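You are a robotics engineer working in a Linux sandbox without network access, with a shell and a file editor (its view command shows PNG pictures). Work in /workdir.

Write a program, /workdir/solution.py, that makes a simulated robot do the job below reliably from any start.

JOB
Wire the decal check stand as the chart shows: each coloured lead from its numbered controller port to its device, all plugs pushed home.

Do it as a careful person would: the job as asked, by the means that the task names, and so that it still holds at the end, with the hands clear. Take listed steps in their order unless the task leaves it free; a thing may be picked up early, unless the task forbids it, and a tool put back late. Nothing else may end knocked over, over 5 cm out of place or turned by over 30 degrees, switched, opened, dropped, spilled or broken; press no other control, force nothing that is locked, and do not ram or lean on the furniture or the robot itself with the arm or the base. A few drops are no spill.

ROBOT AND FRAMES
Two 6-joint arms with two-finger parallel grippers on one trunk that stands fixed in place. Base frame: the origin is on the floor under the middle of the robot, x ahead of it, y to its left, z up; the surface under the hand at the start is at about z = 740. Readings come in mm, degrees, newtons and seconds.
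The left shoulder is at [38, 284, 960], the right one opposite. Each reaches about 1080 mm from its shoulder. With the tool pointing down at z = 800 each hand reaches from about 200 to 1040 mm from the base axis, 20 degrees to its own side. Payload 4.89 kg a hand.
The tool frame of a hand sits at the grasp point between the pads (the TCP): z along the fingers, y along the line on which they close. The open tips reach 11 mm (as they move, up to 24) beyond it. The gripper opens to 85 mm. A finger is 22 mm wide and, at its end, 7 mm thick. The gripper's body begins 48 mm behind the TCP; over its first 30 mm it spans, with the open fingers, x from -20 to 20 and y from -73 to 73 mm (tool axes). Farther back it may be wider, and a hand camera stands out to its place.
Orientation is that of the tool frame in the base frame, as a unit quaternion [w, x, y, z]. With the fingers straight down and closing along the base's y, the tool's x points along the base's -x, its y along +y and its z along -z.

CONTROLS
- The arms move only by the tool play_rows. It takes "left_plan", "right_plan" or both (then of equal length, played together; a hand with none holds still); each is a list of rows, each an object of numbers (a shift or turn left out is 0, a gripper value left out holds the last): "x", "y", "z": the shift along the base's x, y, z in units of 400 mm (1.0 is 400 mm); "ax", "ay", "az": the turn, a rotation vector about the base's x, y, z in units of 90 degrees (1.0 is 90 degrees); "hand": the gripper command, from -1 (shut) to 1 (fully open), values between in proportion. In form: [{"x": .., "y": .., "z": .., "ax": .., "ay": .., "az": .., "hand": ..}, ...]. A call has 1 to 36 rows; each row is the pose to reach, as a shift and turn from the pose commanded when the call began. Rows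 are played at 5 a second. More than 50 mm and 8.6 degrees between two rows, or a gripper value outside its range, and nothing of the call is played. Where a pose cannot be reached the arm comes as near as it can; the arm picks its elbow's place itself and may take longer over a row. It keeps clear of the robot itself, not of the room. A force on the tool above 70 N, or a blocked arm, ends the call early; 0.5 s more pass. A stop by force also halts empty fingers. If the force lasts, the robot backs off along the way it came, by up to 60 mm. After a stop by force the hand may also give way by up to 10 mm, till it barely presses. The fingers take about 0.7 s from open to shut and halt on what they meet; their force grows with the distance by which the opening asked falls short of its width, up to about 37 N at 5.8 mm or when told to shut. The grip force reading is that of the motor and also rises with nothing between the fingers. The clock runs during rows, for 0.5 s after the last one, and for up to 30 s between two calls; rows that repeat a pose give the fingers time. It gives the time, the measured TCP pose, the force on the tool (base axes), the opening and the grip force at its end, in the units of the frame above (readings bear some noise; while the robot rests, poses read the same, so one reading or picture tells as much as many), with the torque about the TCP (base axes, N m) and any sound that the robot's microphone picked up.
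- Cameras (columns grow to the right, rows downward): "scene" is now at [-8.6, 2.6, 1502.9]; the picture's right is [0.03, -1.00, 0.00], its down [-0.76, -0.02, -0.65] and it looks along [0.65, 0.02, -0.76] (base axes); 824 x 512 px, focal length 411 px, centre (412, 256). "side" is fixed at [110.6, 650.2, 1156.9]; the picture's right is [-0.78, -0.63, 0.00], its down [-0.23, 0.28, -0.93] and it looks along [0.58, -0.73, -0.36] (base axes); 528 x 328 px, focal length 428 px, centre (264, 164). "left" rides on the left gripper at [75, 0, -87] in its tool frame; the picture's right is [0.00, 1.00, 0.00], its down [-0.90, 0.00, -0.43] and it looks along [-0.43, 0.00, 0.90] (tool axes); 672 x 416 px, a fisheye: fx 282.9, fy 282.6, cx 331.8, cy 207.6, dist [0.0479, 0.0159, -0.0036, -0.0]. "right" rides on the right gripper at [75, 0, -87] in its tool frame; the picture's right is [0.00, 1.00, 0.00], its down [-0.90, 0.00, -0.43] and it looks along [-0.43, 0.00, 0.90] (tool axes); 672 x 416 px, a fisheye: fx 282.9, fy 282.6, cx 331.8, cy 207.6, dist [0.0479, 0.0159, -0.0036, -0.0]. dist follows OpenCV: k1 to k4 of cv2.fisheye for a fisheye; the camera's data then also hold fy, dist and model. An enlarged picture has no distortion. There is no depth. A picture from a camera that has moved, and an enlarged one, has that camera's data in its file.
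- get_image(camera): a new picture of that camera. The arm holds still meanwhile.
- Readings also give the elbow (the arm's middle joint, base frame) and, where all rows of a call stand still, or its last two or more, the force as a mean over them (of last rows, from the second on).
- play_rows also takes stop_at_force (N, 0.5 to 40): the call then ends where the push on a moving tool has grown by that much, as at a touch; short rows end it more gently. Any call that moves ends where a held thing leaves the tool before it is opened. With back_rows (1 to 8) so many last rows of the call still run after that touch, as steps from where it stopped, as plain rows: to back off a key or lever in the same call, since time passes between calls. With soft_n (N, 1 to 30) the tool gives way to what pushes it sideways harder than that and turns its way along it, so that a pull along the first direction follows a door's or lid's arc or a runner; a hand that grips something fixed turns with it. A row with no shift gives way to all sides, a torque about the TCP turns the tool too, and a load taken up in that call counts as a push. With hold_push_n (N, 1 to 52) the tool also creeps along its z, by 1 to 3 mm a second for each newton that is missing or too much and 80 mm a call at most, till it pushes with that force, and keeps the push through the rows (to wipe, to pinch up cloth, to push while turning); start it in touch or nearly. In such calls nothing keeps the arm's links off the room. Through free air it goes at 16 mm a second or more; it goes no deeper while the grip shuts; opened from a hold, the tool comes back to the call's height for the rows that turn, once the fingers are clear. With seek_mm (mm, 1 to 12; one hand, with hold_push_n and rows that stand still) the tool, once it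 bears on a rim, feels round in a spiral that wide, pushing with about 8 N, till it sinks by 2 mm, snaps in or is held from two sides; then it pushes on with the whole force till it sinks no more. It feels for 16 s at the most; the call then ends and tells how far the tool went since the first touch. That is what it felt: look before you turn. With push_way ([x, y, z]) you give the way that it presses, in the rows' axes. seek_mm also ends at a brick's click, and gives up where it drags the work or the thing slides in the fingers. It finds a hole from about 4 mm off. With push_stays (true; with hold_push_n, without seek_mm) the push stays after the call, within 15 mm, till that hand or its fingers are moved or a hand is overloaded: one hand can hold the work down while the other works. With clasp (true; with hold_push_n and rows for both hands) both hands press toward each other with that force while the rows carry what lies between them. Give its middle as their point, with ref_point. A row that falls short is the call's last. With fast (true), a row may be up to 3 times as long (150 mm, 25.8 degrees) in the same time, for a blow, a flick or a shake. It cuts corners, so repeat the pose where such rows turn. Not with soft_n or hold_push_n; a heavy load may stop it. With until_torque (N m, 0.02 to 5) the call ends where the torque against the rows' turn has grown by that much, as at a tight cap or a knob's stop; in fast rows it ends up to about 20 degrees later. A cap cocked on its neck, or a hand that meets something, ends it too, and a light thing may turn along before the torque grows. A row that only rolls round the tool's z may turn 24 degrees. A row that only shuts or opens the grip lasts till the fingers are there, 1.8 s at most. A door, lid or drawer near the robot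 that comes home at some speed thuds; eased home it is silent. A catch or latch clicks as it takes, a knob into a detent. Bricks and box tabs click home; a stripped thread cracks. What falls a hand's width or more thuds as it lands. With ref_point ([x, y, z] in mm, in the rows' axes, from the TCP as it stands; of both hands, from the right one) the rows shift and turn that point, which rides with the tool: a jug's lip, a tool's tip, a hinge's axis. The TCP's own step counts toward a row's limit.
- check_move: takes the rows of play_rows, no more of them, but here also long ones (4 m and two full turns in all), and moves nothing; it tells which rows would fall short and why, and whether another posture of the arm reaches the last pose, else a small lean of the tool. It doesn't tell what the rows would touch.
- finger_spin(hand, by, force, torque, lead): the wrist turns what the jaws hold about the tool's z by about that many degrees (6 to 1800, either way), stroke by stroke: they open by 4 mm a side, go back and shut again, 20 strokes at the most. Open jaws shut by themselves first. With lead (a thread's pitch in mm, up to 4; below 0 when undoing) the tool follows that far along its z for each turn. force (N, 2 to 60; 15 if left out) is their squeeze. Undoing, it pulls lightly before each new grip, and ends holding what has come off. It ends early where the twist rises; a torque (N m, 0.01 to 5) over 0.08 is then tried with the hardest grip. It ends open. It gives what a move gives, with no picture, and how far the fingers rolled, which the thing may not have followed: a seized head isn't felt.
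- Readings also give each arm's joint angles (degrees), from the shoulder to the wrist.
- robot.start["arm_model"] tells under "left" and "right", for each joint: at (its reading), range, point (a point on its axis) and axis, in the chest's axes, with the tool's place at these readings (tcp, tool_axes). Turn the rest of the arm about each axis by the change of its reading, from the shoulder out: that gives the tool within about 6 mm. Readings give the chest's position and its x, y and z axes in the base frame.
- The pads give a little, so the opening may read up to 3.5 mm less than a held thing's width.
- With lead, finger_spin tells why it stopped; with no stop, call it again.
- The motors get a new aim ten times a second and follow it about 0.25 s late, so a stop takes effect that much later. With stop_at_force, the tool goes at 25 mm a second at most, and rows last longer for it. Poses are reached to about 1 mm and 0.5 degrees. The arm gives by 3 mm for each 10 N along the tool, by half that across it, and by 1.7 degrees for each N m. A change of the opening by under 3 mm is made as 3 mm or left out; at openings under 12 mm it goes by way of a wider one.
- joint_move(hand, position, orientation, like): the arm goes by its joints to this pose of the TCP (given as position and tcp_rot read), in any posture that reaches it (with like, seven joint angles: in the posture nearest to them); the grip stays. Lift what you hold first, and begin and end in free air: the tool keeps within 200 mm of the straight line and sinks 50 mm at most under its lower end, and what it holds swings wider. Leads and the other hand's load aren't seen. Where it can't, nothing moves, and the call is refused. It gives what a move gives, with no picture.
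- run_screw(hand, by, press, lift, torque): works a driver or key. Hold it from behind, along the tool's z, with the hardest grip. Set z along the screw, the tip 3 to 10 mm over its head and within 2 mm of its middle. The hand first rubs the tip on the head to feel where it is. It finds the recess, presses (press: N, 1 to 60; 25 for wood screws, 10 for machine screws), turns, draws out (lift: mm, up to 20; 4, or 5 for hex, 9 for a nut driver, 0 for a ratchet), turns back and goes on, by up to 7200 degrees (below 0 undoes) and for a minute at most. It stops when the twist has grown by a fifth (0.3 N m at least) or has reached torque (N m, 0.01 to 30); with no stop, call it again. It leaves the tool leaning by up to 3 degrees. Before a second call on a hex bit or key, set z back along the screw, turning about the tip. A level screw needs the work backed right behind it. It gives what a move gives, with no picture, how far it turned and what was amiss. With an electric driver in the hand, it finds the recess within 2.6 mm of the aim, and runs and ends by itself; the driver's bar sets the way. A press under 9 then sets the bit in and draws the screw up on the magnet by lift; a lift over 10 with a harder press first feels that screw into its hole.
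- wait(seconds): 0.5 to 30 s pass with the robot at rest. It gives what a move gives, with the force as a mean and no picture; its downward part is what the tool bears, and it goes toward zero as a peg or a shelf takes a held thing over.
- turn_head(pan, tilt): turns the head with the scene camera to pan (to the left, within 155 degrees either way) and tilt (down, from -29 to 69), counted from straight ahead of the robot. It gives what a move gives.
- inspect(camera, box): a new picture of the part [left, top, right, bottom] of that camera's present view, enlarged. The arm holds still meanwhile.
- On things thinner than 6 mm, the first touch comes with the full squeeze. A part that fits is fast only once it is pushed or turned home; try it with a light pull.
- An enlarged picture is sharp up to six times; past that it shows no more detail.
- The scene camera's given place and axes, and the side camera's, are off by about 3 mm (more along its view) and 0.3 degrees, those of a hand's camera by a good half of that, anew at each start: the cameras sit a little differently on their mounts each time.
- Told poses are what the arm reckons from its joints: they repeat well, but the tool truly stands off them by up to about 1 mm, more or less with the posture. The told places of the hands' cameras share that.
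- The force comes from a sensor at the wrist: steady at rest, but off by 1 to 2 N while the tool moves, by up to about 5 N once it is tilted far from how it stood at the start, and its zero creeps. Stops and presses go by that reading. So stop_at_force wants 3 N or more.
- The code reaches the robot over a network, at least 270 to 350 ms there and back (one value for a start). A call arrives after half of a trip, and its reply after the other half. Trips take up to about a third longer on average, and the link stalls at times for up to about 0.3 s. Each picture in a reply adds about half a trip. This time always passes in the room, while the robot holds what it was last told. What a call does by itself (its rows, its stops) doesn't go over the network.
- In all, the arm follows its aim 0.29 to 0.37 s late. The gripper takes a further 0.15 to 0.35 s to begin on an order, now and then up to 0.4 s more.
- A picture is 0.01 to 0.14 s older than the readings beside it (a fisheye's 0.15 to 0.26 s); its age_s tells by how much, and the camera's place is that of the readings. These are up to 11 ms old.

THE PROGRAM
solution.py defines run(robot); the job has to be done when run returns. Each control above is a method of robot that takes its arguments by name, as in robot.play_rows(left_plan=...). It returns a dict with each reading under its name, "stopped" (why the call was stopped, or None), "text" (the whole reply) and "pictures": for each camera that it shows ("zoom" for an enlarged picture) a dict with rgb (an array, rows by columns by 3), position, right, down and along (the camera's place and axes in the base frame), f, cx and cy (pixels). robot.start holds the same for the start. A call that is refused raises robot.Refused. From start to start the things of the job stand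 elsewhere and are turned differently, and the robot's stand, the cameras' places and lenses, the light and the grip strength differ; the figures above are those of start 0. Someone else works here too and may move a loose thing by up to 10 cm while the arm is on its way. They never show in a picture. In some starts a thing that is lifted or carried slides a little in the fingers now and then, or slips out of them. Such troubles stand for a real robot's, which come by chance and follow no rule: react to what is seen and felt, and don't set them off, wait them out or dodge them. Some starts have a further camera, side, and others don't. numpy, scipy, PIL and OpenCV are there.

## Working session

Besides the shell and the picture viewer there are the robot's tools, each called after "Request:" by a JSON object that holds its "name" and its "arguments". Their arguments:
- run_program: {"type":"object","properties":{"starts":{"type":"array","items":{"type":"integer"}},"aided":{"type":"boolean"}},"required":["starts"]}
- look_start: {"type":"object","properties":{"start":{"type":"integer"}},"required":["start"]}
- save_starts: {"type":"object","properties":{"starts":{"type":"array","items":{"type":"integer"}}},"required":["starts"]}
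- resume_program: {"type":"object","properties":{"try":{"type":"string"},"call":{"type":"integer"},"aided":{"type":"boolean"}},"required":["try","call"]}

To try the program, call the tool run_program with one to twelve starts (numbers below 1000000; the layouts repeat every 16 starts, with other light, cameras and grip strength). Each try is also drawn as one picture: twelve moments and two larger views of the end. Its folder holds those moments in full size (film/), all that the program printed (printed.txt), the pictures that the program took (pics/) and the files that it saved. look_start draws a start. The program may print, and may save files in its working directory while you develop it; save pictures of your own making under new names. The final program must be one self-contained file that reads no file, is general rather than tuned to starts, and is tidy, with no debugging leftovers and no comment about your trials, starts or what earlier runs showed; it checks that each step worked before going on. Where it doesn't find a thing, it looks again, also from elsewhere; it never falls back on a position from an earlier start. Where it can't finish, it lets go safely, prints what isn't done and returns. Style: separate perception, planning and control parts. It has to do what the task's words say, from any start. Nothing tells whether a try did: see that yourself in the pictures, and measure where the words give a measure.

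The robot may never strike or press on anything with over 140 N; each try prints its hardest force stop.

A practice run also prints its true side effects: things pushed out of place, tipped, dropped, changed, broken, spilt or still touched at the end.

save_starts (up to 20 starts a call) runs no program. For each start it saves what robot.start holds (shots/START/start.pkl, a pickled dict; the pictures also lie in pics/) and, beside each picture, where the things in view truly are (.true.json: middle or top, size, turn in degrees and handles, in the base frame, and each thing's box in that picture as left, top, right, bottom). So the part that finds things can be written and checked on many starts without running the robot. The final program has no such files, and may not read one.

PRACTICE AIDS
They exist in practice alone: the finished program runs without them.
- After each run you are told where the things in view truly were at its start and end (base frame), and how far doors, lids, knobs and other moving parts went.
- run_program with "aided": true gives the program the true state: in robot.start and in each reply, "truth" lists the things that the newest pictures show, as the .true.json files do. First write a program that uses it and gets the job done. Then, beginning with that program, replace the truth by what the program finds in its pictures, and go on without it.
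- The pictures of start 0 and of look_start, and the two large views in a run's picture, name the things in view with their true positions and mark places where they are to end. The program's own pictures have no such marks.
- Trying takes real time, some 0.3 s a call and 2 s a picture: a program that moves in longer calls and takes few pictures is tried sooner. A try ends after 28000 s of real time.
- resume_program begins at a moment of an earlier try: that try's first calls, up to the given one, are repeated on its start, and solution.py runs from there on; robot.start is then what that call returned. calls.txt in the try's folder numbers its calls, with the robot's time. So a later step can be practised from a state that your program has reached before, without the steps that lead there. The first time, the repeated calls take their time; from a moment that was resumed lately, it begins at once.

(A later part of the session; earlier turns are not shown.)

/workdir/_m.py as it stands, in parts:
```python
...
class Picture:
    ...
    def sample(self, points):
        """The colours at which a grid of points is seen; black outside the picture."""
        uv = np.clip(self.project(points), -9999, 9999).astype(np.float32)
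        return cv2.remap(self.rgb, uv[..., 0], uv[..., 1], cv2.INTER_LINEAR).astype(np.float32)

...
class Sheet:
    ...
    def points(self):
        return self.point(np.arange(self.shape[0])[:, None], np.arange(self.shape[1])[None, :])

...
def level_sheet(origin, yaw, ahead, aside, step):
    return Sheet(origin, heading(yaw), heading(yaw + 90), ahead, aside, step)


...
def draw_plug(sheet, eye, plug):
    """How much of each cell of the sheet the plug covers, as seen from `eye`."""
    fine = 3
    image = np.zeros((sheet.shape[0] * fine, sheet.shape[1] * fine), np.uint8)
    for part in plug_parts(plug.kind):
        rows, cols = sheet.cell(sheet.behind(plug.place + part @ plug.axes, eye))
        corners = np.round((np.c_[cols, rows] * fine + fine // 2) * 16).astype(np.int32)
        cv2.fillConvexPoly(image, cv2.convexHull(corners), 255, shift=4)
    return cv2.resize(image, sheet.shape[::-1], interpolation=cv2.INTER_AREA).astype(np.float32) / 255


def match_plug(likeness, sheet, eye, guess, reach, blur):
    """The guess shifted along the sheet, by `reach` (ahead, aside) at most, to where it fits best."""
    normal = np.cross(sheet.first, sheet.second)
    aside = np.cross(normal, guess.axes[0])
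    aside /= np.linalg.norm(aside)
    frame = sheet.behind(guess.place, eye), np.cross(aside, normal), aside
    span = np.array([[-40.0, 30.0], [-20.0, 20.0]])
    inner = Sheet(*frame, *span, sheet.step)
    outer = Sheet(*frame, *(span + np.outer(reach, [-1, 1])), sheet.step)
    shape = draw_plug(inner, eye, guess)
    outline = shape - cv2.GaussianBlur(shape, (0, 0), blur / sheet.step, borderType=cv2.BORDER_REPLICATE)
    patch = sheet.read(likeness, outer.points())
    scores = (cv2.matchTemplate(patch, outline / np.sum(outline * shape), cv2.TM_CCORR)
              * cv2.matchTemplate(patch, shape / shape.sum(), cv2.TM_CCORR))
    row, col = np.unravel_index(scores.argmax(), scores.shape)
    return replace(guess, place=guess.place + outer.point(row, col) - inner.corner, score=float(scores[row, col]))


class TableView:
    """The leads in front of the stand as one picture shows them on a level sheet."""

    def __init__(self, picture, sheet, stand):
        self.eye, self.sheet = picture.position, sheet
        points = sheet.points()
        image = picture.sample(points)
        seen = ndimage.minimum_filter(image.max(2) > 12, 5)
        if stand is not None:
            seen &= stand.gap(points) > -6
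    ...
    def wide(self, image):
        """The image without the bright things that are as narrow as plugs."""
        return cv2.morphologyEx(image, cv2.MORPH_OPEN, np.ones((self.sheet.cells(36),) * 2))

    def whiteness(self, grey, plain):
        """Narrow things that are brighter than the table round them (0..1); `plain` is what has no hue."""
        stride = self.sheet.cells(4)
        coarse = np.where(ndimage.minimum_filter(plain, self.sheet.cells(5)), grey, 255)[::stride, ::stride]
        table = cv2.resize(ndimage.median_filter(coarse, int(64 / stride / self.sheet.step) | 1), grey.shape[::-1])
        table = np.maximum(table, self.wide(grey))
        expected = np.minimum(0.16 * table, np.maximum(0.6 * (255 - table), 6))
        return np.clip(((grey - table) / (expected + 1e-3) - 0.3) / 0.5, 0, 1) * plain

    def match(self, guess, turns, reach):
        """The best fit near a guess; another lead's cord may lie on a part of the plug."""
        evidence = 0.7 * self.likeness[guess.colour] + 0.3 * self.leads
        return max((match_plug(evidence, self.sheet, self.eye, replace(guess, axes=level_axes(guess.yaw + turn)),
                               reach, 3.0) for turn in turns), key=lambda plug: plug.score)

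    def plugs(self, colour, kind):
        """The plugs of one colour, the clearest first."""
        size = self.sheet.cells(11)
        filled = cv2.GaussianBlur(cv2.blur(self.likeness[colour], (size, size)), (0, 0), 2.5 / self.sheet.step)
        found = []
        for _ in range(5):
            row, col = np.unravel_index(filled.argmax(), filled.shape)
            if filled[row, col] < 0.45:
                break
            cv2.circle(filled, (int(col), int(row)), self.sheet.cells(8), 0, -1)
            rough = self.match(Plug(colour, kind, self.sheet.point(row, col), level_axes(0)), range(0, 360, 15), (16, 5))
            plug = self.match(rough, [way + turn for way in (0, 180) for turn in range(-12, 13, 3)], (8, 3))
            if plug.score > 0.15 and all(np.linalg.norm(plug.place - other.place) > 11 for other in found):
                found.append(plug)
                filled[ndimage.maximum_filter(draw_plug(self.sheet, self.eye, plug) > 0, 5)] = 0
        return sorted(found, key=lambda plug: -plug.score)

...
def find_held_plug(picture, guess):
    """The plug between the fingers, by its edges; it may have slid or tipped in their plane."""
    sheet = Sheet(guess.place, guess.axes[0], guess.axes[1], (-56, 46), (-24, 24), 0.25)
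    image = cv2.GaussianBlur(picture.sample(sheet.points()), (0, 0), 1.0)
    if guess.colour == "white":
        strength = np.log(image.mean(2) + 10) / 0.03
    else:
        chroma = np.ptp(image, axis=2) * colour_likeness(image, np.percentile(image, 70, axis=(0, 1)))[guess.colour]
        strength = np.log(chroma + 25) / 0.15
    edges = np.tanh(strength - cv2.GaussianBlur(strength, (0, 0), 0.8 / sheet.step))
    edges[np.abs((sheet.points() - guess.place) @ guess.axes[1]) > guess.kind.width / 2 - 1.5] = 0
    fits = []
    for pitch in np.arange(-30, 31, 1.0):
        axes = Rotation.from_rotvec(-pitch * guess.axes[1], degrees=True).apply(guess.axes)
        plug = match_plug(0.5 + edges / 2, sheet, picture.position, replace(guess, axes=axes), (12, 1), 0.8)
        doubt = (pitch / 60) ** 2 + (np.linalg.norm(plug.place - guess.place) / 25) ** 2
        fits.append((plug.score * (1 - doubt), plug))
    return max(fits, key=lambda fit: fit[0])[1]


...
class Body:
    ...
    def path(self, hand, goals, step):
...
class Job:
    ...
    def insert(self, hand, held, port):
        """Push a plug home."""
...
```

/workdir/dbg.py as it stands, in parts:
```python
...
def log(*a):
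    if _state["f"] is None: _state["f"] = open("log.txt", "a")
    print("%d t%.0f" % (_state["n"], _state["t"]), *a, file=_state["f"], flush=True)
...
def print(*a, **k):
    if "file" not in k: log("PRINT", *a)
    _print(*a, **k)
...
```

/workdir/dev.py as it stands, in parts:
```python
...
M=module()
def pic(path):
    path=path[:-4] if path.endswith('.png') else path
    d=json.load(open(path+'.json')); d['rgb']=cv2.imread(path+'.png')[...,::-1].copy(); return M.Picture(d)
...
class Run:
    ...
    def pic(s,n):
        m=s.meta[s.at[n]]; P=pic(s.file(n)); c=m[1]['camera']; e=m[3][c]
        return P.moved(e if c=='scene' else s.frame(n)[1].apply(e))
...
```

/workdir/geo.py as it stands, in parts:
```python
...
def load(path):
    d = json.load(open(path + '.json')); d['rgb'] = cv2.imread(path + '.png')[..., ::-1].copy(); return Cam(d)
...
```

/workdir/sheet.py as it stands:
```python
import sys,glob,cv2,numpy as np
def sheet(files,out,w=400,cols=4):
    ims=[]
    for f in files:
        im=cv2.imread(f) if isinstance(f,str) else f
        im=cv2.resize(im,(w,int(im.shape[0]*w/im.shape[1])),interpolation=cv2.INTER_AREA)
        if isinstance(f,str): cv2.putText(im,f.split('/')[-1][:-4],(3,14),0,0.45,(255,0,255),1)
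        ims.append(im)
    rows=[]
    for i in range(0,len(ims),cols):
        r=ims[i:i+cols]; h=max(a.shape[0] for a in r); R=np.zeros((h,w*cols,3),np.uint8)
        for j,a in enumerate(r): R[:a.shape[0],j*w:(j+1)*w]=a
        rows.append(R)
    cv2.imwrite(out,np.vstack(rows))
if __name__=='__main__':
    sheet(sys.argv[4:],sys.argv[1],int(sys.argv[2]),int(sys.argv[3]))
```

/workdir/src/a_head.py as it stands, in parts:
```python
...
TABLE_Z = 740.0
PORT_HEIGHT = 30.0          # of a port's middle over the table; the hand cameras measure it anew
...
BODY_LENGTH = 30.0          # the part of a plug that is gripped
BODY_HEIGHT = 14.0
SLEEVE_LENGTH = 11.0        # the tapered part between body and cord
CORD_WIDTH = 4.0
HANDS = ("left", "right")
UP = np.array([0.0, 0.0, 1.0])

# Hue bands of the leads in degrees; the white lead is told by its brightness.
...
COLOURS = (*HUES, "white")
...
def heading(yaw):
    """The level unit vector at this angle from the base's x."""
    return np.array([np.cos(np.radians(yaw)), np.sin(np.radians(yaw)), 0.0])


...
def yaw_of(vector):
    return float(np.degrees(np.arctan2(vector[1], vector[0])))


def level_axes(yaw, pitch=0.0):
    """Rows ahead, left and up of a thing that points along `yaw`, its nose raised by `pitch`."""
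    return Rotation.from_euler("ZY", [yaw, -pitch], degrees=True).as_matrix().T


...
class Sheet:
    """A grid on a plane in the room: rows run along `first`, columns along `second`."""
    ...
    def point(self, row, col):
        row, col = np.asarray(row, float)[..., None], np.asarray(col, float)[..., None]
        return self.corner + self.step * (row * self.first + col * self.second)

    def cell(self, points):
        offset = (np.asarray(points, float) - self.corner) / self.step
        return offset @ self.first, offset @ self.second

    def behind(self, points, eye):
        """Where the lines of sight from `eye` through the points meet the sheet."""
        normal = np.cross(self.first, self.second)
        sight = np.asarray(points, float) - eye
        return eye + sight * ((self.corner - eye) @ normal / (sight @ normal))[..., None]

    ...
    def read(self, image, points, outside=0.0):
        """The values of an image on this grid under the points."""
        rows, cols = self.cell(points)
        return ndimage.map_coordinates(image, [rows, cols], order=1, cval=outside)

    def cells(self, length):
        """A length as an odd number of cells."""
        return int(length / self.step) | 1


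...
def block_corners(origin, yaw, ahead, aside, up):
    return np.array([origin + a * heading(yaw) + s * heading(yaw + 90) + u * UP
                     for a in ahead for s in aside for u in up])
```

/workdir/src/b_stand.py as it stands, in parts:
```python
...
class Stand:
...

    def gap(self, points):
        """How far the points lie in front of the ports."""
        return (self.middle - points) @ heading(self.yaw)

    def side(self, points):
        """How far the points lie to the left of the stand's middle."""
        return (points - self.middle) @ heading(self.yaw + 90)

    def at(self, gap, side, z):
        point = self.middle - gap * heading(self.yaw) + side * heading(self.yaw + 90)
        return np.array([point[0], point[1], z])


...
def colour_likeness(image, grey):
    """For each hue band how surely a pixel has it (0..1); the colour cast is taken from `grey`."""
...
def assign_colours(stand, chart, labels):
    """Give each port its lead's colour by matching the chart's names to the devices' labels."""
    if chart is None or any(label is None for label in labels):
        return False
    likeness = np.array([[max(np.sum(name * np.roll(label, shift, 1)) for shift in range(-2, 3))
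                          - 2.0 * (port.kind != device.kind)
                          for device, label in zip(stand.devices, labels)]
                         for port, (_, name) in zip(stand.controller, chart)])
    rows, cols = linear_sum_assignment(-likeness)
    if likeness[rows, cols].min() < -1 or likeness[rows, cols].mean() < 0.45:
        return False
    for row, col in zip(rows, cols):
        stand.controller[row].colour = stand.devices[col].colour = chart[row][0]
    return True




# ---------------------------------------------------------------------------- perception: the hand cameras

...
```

```bash
cd /workdir && cat > hv.py <<'E'
from dev import *
import sys
# head views of a run, rectified:  hv.py run [n ...]
r=Run(sys.argv[1]); st=r.stand
ns=[int(a) for a in sys.argv[2:]] or [m[0] for m in r.meta if m[1]['camera']=='scene' and m[0]>13]
out=[]
for n in ns:
    P=r.pic(n); sh=M.level_sheet(st.at(0,0,747),st.yaw,(-340,40),(-490,490),1.0)
    im=P.sample(sh.points())[::-1,::-1,::-1]; im=np.clip(im*170/np.median(im[im>0]),0,255).astype(np.uint8).copy()
    cv2.putText(im,str(n),(3,28),0,1,(255,0,255),2); out.append(im)
sheet(out,'v/a.png',660 if len(out)>4 else 980,3 if len(out)>4 else 2)
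E
python3 hv.py 007_start2
python3 - <<'E'
from dev import *
for s in range(16):
    T=json.load(open(f'shots/{s}/pics/000_scene.true.json'))
    T=T if isinstance(T,list) else T.get('things',T)
    d={}
    for t in T:
        if t['name'].endswith('plug'): d.setdefault(t['name'][0],[]).append((int(t['centre'][0]),int(t['centre'][1])))
    print(s,d)
E
```

```text
0 {'y': [(706, 6), (718, -19)], 'w': [(699, 309), (677, 264)], 'b': [(672, 107), (679, 65)], 'o': [(672, -339), (665, -388)], 'g': [(700, -150), (716, -197)]}
1 {'y': [(752, -125), (764, -174)], 'w': [(823, 215), (814, 165)], 'b': [(838, 53), (815, 9)], 'o': [(783, -472), (800, -520)], 'g': [(785, -236), (796, -285)]}
2 {'y': [(781, -77), (784, -128)], 'w': [(687, 130), (688, 80)], 'b': [(795, 51), (804, 2)], 'o': [(733, -460), (762, -501)], 'g': [(816, -255), (809, -305)]}
3 {'y': [(765, -49), (767, -99)], 'w': [(677, 221), (695, 175)], 'b': [(782, 59), (761, 13)], 'o': [(672, -371), (659, -419)], 'g': [(781, -134), (783, -184)]}
4 {'y': [(806, 86), (796, 35)], 'w': [(823, 338), (805, 291)], 'b': [(710, 176), (762, 137)], 'o': [(809, -319), (828, -366)], 'g': [(812, -66), (829, -113)]}
5 {'y': [(747, 8), (775, -37)], 'w': [(699, 184), (704, 134)], 'b': [(811, 176), (781, 136)], 'o': [(836, -403), (815, -448)], 'g': [(785, -128), (759, -172)]}
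6 {'y': [(741, 102), (755, 54)], 'w': [(677, 327), (670, 278)], 'b': [(780, 219), (790, 170)], 'o': [(729, -347), (682, -377)], 'g': [(703, -18), (712, -66)]}
7 {'y': [(736, -3), (743, -53)], 'w': [(743, 327), (762, 280)], 'b': [(767, 183), (786, 136)], 'o': [(692, -337), (717, -380)], 'g': [(751, -105), (781, -145)]}
8 {'y': [(754, 83), (784, 43)], 'w': [(734, 382), (748, 334)], 'b': [(767, 205), (767, 155)], 'o': [(717, -279), (739, -324)], 'g': [(719, -27), (743, -60)]}
9 {'y': [(683, 36), (688, -14)], 'w': [(602, 284), (590, 236)], 'b': [(632, 164), (626, 115)], 'o': [(705, -307), (698, -357)], 'g': [(716, -84), (727, -134)]}
10 {'y': [(735, -9), (735, -59)], 'w': [(645, 298), (632, 250)], 'b': [(695, 154), (691, 105)], 'o': [(573, -323), (599, -366)], 'g': [(647, -72), (658, -121)]}
11 {'y': [(729, -91), (724, -141)], 'w': [(781, 214), (777, 164)], 'b': [(773, 49), (746, 7)], 'o': [(744, -452), (773, -493)], 'g': [(775, -234), (771, -284)]}
12 {'y': [(698, 122), (678, 89)], 'w': [(677, 395), (685, 346)], 'b': [(637, 243), (674, 216)], 'o': [(587, -215), (584, -263)], 'g': [(719, -45), (707, -94)]}
13 {'y': [(748, -104), (725, -149)], 'w': [(677, 143), (689, 95)], 'b': [(677, -47), (676, -97)], 'o': [(732, -456), (756, -501)], 'g': [(765, -209), (781, -256)]}
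14 {'y': [(764, 25), (743, -21)], 'w': [(779, 290), (803, 246)], 'b': [(737, 171), (727, 122)], 'o': [(764, -298), (736, -340)], 'g': [(828, -39), (821, -89)]}
15 {'y': [(516, -16), (486, -58)], 'w': [(449, 206), (463, 158)], 'b': [(430, 102), (452, 57)], 'o': [(430, -402), (451, -448)], 'g': [(465, -146), (473, -195)]}
```

View /workdir/v/a.png

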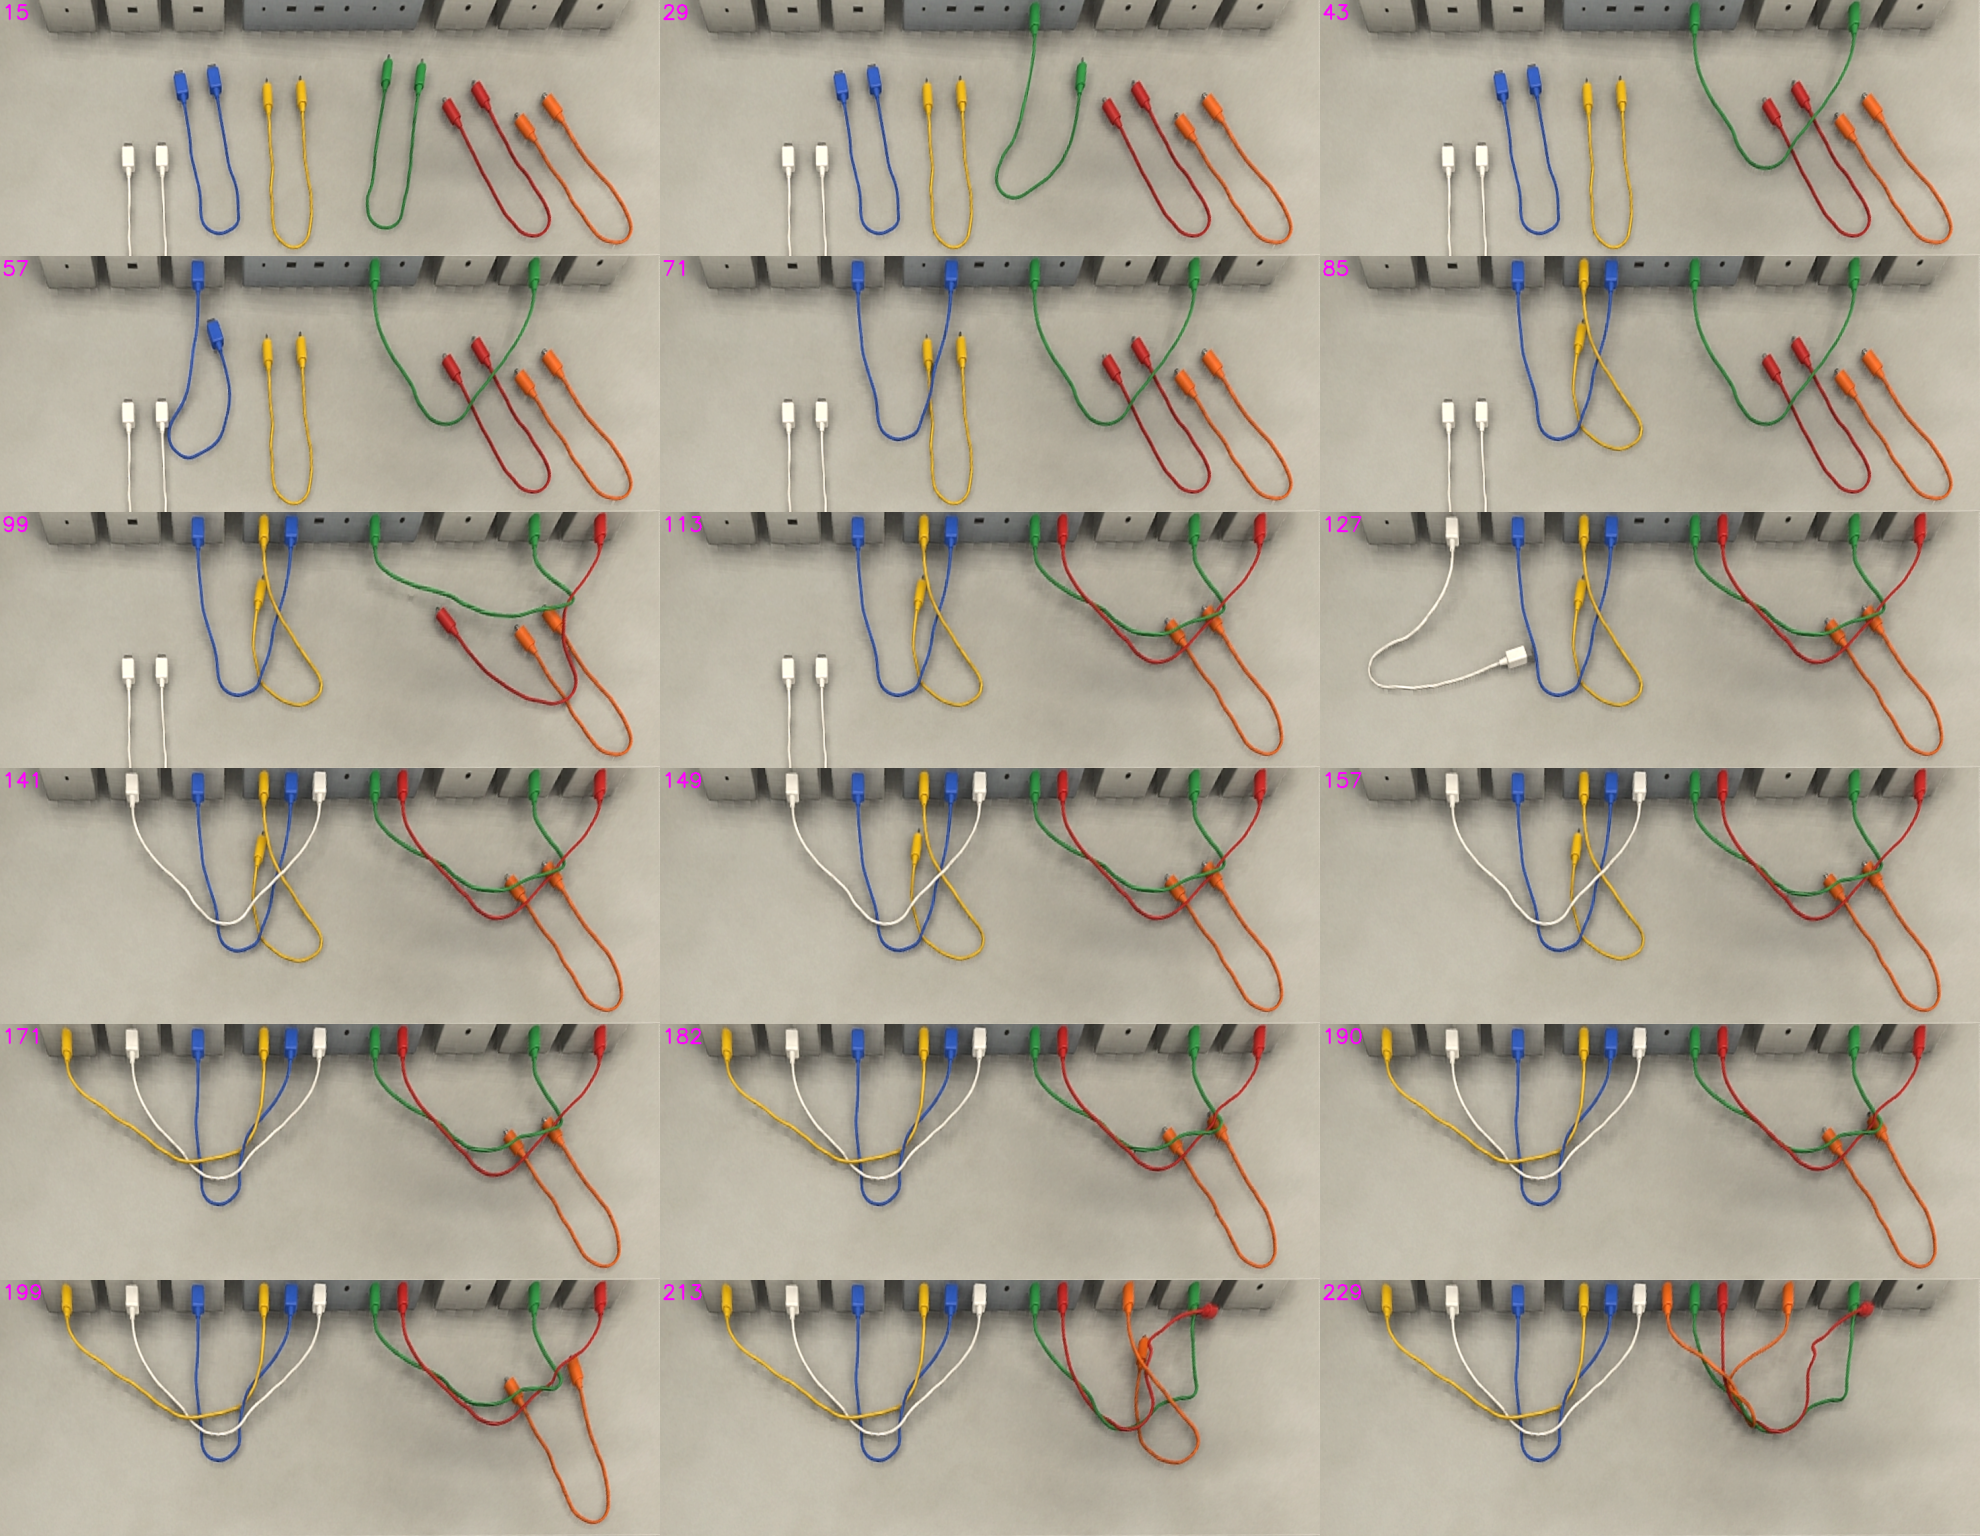

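```bash
cd /workdir && cp -r src src_v1 && python3 - <<'E'
import re
a=open('src/a_head.py').read()
a=a.replace('''    return np.array([np.cos(np.radians(yaw)), np.sin(np.radians(yaw)), 0.0])
''','''    angle = np.radians(yaw)
    return np.stack([np.cos(angle), np.sin(angle), np.zeros_like(angle)], axis=-1)
''')
a=a.replace('''CORD_WIDTH = 4.0
''','''CORD_WIDTH = 4.0
CORD_LENGTH = 390.0
CORD_STEP = 4.0             # between the points of a traced cord
''')
open('src/a_head.py','w').write(a)
b=open('src/b_stand.py').read()
b=b.replace('''    def gap(self, points):''','''    def seated(self, colour):
        """The ports that hold a plug of this colour."""
        return [port for port in self.ports if port.colour == colour and port.done]

    def home(self, port, hand=None):
        """The port's plug as it sits when it is pushed home."""
        place = port.seen_by.get(hand, port.place) - BODY_LENGTH / 2 * heading(self.yaw)
        return Plug(port.colour, port.kind, place, level_axes(self.yaw))

    def gap(self, points):''')
b=b.replace("    return True\n\n\n\n\n","    return True\n\n\n")
open('src/b_stand.py','w').write(b)
E
cat > src/c_plugs.py <<'E'


# ---------------------------------------------------------------------------- perception: plugs and cords

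@dataclass(eq=False)
class Plug:
    colour: str
    kind: Kind
    place: np.ndarray           # the middle of its body
    axes: np.ndarray            # rows: towards its nose, left, up
    score: float = 0.0

    @property
    def yaw(self):
        return yaw_of(self.axes[0])

    @property
    def tip(self):
        return self.place + (BODY_LENGTH / 2 + self.kind.nose) * self.axes[0]

    @property
    def tail(self):
        return self.place - (BODY_LENGTH / 2 + SLEEVE_LENGTH) * self.axes[0]


@lru_cache(maxsize=None)
def plug_parts(kind):
    """The corners of a plug's convex parts (body, sleeve, start of the cord, nose) in its own axes."""
    angles = np.linspace(0, 2 * np.pi, 16, endpoint=False)

    def rings(*sections):
        return np.vstack([np.c_[np.full(16, x), r * np.cos(angles), r * np.sin(angles)] for x, r in sections])

    end, radius = BODY_LENGTH / 2, BODY_HEIGHT / 2
    if kind.flat:
        ball = rings(*((3 * np.sin(a), 3 * np.cos(a)) for a in np.radians([-90, -60, -30, 0, 30, 60, 90])))
        body = np.vstack([ball + corner for corner in block_corners(
            np.zeros(3), 0, (3 - end, end - 3), (3 - kind.width / 2, kind.width / 2 - 3), (3 - radius, radius - 3))])
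    else:
        body = rings((end, radius), (1.7 - end, radius), (0.5 - end, radius - 0.5), (-end, radius - 1.7))
    tail, half = -end - SLEEVE_LENGTH, 6.0 if kind.flat else 2.8
    return (body, rings((-end, 4.5), (tail, 3.0)), rings((tail, CORD_WIDTH / 2), (tail - 20, CORD_WIDTH / 2)),
            block_corners(np.zeros(3), 0, (end, end + kind.nose), (-half, half), (-2.5, 2.5)))


def draw_plug(sheet, eye, plug, with_nose=False):
    """How much of each cell of the sheet the plug covers, as seen from `eye`."""
    fine = 3
    image = np.zeros((sheet.shape[0] * fine, sheet.shape[1] * fine), np.uint8)
    for part in plug_parts(plug.kind)[:None if with_nose else -1]:
        rows, cols = sheet.cell(sheet.behind(plug.place + part @ plug.axes, eye))
        corners = np.round((np.c_[cols, rows] * fine + fine // 2) * 16).astype(np.int32)
        cv2.fillConvexPoly(image, cv2.convexHull(corners), 255, shift=4)
    return cv2.resize(image, sheet.shape[::-1], interpolation=cv2.INTER_AREA).astype(np.float32) / 255


def match_plug(likeness, sheet, eye, guess, reach, blur):
    """The guess shifted along the sheet, by `reach` (ahead, aside) at most, to where it fits best."""
    normal = np.cross(sheet.first, sheet.second)
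    aside = np.cross(normal, guess.axes[0])
    aside /= np.linalg.norm(aside)
    frame = sheet.behind(guess.place, eye), np.cross(aside, normal), aside
    span = np.array([[-40.0, 30.0], [-20.0, 20.0]])
    inner = Sheet(*frame, *span, sheet.step)
    outer = Sheet(*frame, *(span + np.outer(reach, [-1, 1])), sheet.step)
    shape = draw_plug(inner, eye, guess)
    outline = shape - cv2.GaussianBlur(shape, (0, 0), blur / sheet.step, borderType=cv2.BORDER_REPLICATE)
    patch = sheet.read(likeness, outer.points())
    scores = (cv2.matchTemplate(patch, outline / np.sum(outline * shape), cv2.TM_CCORR)
              * cv2.matchTemplate(patch, shape / shape.sum(), cv2.TM_CCORR))
    row, col = np.unravel_index(scores.argmax(), scores.shape)
    return replace(guess, place=guess.place + outer.point(row, col) - inner.corner, score=float(scores[row, col]))


class TableView:
    """The leads in front of the stand as one picture shows them on a level sheet."""

    def __init__(self, picture, sheet, stand, least_gap=-6.0):
        self.eye, self.sheet, self.stand = picture.position, sheet, stand
        points = sheet.points()
        image = picture.sample(points)
        seen = ndimage.minimum_filter(image.max(2) > 12, 5) & (stand.gap(points) > least_gap)
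        image = cv2.GaussianBlur(image, (0, 0), 0.6)
        grey = np.median(image[seen], axis=0) if seen.any() else np.ones(3)
        self.likeness = colour_likeness(image, grey)
        self.table = ndimage.binary_opening(
            ndimage.median_filter(image.mean(2)[::4, ::4] > 0.5 * grey.mean(), sheet.cells(6)), np.ones((3, 3)))
        for likeness in self.likeness.values():
            likeness *= seen & (self.wide(likeness) < 0.1)
        tinted = ndimage.maximum_filter(sum(self.likeness.values()), 3) > 0.2
        self.likeness["white"] = self.whiteness(image.mean(2), seen & ~tinted)
        self.leads = np.minimum(sum(self.likeness.values()), 1)

    def wide(self, image):
        """The image without the bright things that are as narrow as plugs."""
        return cv2.morphologyEx(image, cv2.MORPH_OPEN, np.ones((self.sheet.cells(36),) * 2))

    def whiteness(self, grey, plain):
        """Narrow things that are brighter than the table round them (0..1); `plain` is what has no hue."""
        stride = self.sheet.cells(4)
        coarse = np.where(ndimage.minimum_filter(plain, self.sheet.cells(5)), grey, 255)[::stride, ::stride]
        table = cv2.resize(ndimage.median_filter(coarse, int(64 / stride / self.sheet.step) | 1), grey.shape[::-1])
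        table = np.maximum(table, self.wide(grey))
        expected = np.minimum(0.16 * table, np.maximum(0.6 * (255 - table), 6))
        return np.clip(((grey - table) / (expected + 1e-3) - 0.3) / 0.5, 0, 1) * plain

    def match(self, guess, turns, reach):
        """The best fit near a guess; another lead's cord may lie on a part of the plug."""
        evidence = 0.7 * self.likeness[guess.colour] + 0.3 * self.leads
        return max((match_plug(evidence, self.sheet, self.eye, replace(guess, axes=level_axes(guess.yaw + turn)),
                               reach, 3.0) for turn in turns), key=lambda plug: plug.score)

    def plugs(self, colour, kind):
        """The plugs of one colour, the clearest first."""
        size = self.sheet.cells(11)
        filled = cv2.GaussianBlur(cv2.blur(self.likeness[colour], (size, size)), (0, 0), 2.5 / self.sheet.step)
        found = []
        for _ in range(5):
            row, col = np.unravel_index(filled.argmax(), filled.shape)
            if filled[row, col] < 0.45:
                break
            cv2.circle(filled, (int(col), int(row)), self.sheet.cells(8), 0, -1)
            rough = self.match(Plug(colour, kind, self.sheet.point(row, col), level_axes(0)), range(0, 360, 15), (16, 5))
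            plug = self.match(rough, [way + turn for way in (0, 180) for turn in range(-12, 13, 3)], (8, 3))
            if plug.score > 0.15 and all(np.linalg.norm(plug.place - other.place) > 11 for other in found):
                found.append(plug)
                filled[ndimage.maximum_filter(draw_plug(self.sheet, self.eye, plug) > 0, 5)] = 0
        return sorted(found, key=lambda plug: -plug.score)

    def follow(self, colour, start, yaw, length, doubt=2.0):
        """The points of a cord on the sheet, from near `start` on, as far as it can be seen."""
        own = cv2.GaussianBlur(self.likeness[colour], (0, 0), 1.0 / self.sheet.step)
        evidence = np.maximum(own, 0.4 * self.leads)
        turns = np.arange(-24.0, 25.0, 6.0)
        offsets = np.arange(-doubt, doubt + 0.5)
        paths = self.sheet.behind(start, self.eye) + offsets[:, None, None] * heading(yaw + 90)
        yaws, scores = np.full(len(offsets), float(yaw)), -0.05 * np.abs(offsets)
        for _ in range(int(length / CORD_STEP)):
            parents = np.repeat(np.arange(len(yaws)), len(turns))
            scores = (scores[:, None] - 0.25 * (turns / 24) ** 2).ravel()
            yaws = (yaws[:, None] + turns).ravel()
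            ends = paths[parents, -1] + CORD_STEP * heading(yaws)
            scores += self.sheet.read(evidence, ends)
            order = np.argsort(-scores)
            states = np.round(np.c_[ends[:, :2], yaws / 12]) @ [1e7, 1e3, 1]
            kept = order[np.sort(np.unique(states[order], return_index=True)[1])[:120]]
            paths = np.concatenate([paths[parents[kept]], ends[kept, None]], axis=1)
            yaws, scores = yaws[kept], scores[kept]
        seen = np.r_[0, np.flatnonzero(self.sheet.read(own, paths[0]) > 0.3)]
        lost = np.flatnonzero(np.diff(seen) * CORD_STEP > 34)
        return paths[0, :seen[lost[0] if len(lost) else -1] + 1]

    def cord(self, plug, length=CORD_LENGTH / 2):
        return self.follow(plug.colour, plug.tail, plug.yaw + 180, length)

    def crossings(self, colour, cord):
        """Where other leads lie on a cord: (how far along it, their colour)."""
        along = np.arange(0, (len(cord) - 1) * CORD_STEP, 1.0)
        points = np.stack([np.interp(along, np.arange(len(cord)) * CORD_STEP, axis) for axis in cord.T], axis=-1)
        hidden = self.sheet.read(ndimage.maximum_filter(self.likeness[colour], self.sheet.cells(2)), points) < 0.5
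        found = []
        for part, in ndimage.find_objects(ndimage.label(hidden)[0]):
            shares = {other: self.sheet.read(self.likeness[other], points[part]).sum() for other in COLOURS}
            found += [(along[part][-1], other) for other, share in shares.items()
                      if other != colour and share > max(0.6, 0.5 * max(shares.values()))]
        return found

    def obstacles(self, colour, cord, plug=None):
        """The cells over which something other than this piece of cord and its plug may lie or hang."""
        sheet = self.sheet
        mine = np.zeros(sheet.shape, np.uint8)
        cv2.polylines(mine, [np.round(np.c_[sheet.cell(cord)[::-1]]).astype(np.int32)], False, 1, sheet.cells(8))
        if plug is not None:
            mine |= ndimage.maximum_filter(draw_plug(sheet, self.eye, plug, True) > 0.5, sheet.cells(5))
        shiny = (self.likeness[colour] > 0.3) | (self.likeness["white"] > 0.3)
        things = ndimage.binary_opening((self.leads > 0.6) & ~((mine > 0) & shiny), np.ones((sheet.cells(2.0),) * 2))
        hanging = things & (sum(self.likeness[c] * bool(self.stand.seated(c)) for c in COLOURS) > 0.3)
        points = sheet.points()
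        sag = np.clip((self.stand.gap(points) - 60) / 110, 0, 1)
        blocked = np.zeros(sheet.shape, bool)
        for height in np.arange(2.0, PORT_HEIGHT + 1, 3.5):
            points[..., 2] = TABLE_Z + height
            mask = things if height < 10 else hanging
            blocked |= ((sheet.read(mask.astype(np.float32), sheet.behind(points, self.eye)) > 0.5)
                        & (height <= PORT_HEIGHT - 17 * sag))
        return blocked


def find_held_plug(picture, guess):
    """The plug between the fingers, by its edges; it may have slid or tipped in their plane."""
    sheet = Sheet(guess.place, guess.axes[0], guess.axes[1], (-56, 46), (-24, 24), 0.25)
    image = cv2.GaussianBlur(picture.sample(sheet.points()), (0, 0), 1.0)
    if guess.colour == "white":
        strength = np.log(image.mean(2) + 10) / 0.03
    else:
        chroma = np.ptp(image, axis=2) * colour_likeness(image, np.percentile(image, 70, axis=(0, 1)))[guess.colour]
        strength = np.log(chroma + 25) / 0.15
    edges = np.tanh(strength - cv2.GaussianBlur(strength, (0, 0), 0.8 / sheet.step))
    edges[np.abs((sheet.points() - guess.place) @ guess.axes[1]) > guess.kind.width / 2 - 1.5] = 0
    fits = []
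    for pitch in np.arange(-30, 31, 1.0):
        axes = Rotation.from_rotvec(-pitch * guess.axes[1], degrees=True).apply(guess.axes)
        plug = match_plug(0.5 + edges / 2, sheet, picture.position, replace(guess, axes=axes), (12, 1), 0.8)
        doubt = (pitch / 60) ** 2 + (np.linalg.norm(plug.place - guess.place) / 25) ** 2
        fits.append((plug.score * (1 - doubt), plug))
    return max(fits, key=lambda fit: fit[0])[1]
E
cat > t8.py <<'E'
from dev import *
import sys,time
def stock(r,n):
    st=r.stand; P=r.pic(n)
    row=M.TableView(P,M.level_sheet(st.middle,st.yaw,(-90,40),(-460,460),1.0),st,-99)
    for p in st.ports: p.done=row.match(st.home(p),(0,),(8,4)).score>0.25
    v=M.TableView(P,M.level_sheet(st.at(0,0,747),st.yaw,(-400,10),(-560,560),1.0),st)
    seated=[st.home(p) for p in st.ports if p.done]; loose={}
    for c in M.COLOURS:
        free=[p for p in st.ports if p.colour==c and not p.done]
        if free: loose[c]=[q for q in v.plugs(c,free[0].kind) if all(np.linalg.norm(v.sheet.behind(s.place,v.eye)-q.place)>25 for s in seated)][:len(free)]
    return P,v,seated,loose
def base(P,v):
    im=P.sample(v.sheet.points())[...,::-1]; return np.clip(im*170/np.median(im[im>0]),0,255).astype(np.uint8).copy()
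def px(v,pts): return np.round(np.c_[v.sheet.cell(pts)[::-1]]).astype(np.int32)
if __name__=='__main__':
  out=[]
  for a in sys.argv[1:]:
    d,ns=a.split(':'); r=Run('007_start'+d)
    for n in map(int,ns.split(',')):
        t=time.time(); P,v,seated,loose=stock(r,n); t1=time.time(); im=base(P,v); txt=[]
        T=cv2.resize(v.table.astype(np.uint8),im.shape[1::-1]); cs,_=cv2.findContours(T,1,1); cv2.drawContours(im,cs,-1,(255,255,0),1)
        for p in seated+sum(loose.values(),[]):
            c=v.cord(p); cv2.polylines(im,[px(v,c)],False,(0,0,0),1)
            X=v.crossings(p.colour,c)
            if p not in seated: txt.append('%s%d %d %s'%(p.colour[0],r.stand.side(p.place),len(c)*4,[(int(s),o[0]) for s,o in X]))
            for s,o in X: cv2.circle(im,tuple(map(int,px(v,c[int(s/4)][None])[0])),7,(255,0,255),1)
        print(d,n,round(t1-t,1),round(time.time()-t1,1),' | '.join(txt))
        out.append(im[::-1,::-1].copy())
  sheet(out,'v/a.png',1000,2)
E
python3 - <<'E'
import sys; sys.path.insert(0,'/workdir')
from dev import *
for d in (0,13,15):
    r=Run('007_start%d'%d); print(d,[m[0] for m in r.meta if m[1]['camera']=='scene' and m[0]>13])
E
python3 t8.py 2:43,113 0:15 13:15,99,163
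```

```text
0 [15, 29, 43]
13 [15, 29, 43, 57, 71, 85, 99, 121, 135, 149, 163, 177, 191, 199, 207, 215, 223, 231, 239, 247, 255]
15 [15, 29, 43, 57, 71, 85]
2 43 1.7 0.2 r-181 196 [(36, 'g')] | r-223 196 [(15, 'y'), (15, 'g')] | o-289 196 [] | o-330 196 [] | y92 196 [] | y42 196 [] | b171 196 [] | b220 196 [] | w248 180 [] | w-326 20 []
2 113 1.1 0.2 o-275 196 [(1, 'r')] | o-330 196 [] | y104 196 [(103, 'b')] | w249 180 [] | w-327 20 []Traceback (most recent call last):
  File "/workdir/t8.py", line 25, in <module>
    X=v.crossings(p.colour,c)
  File "/workdir/_m.py", line 624, in crossings
    for part, in ndimage.find_objects(ndimage.label(hidden)[0]):
                 ~~~~~~~~~~~~~~~~~~~~^^^^^^^^^^^^^^^^^^^^^^^^^^
    max_label = input.max()
    return umr_maximum(a, axis, None, out, keepdims, initial, where)
ValueError: zero-size array to reduction operation maximum which has no identity
```

```bash
cd /workdir && sed -i 's/along = np.arange(0, (len(cord) - 1) \* CORD_STEP, 1.0)/along = np.arange(0, (len(cord) - 1) * CORD_STEP + 1)/' src/c_plugs.py && python3 t8.py 2:43,113 0:15 13:15,99,163
```

```text
2 43 1.8 0.2 r-181 196 [(36, 'g')] | r-223 196 [(15, 'y'), (15, 'g')] | o-289 196 [] | o-330 196 [] | y92 196 [] | y42 196 [] | b171 196 [] | b220 196 [] | w248 180 [] | w-326 20 []
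2 113 1.2 0.2 o-275 196 [(1, 'r')] | o-330 196 [] | y104 196 [(103, 'b')] | w249 180 [] | w-327 20 []
0 15 1.8 0.2 r-126 196 [] | r-166 196 [(152, 'o')] | o-266 196 [(163, 'r')] | o-315 196 [] | y52 196 [] | y75 196 [] | g-79 196 [] | g-127 72 [] | b135 196 [(49, 'y'), (109, 'y')] | b177 196 [(90, 'y'), (150, 'y')] | w394 92 [] | w316 4 []
13 15 1.8 0.2 r-145 196 [] | r-193 196 [] | o-284 196 [] | o-327 196 [] | y21 196 [(94, 'b')] | y65 196 [(102, 'b')] | g-85 196 [] | g-38 196 [] | b121 196 [(118, 'y')] | b71 196 [] | w-318 164 [] | w-201 44 []
13 99 1.0 0.2 r-192 196 [(16, 'y'), (16, 'g')] | r-142 196 [(19, 'o'), (53, 'o'), (53, 'y')] | b246 196 [(29, 'y'), (68, 'y')] | b199 196 [] | w-318 116 [] | w-201 48 []
13 163 0.9 0.2 b187 196 [(105, 'w')] | b180 196 [(127, 'w')] | w-314 168 []
```

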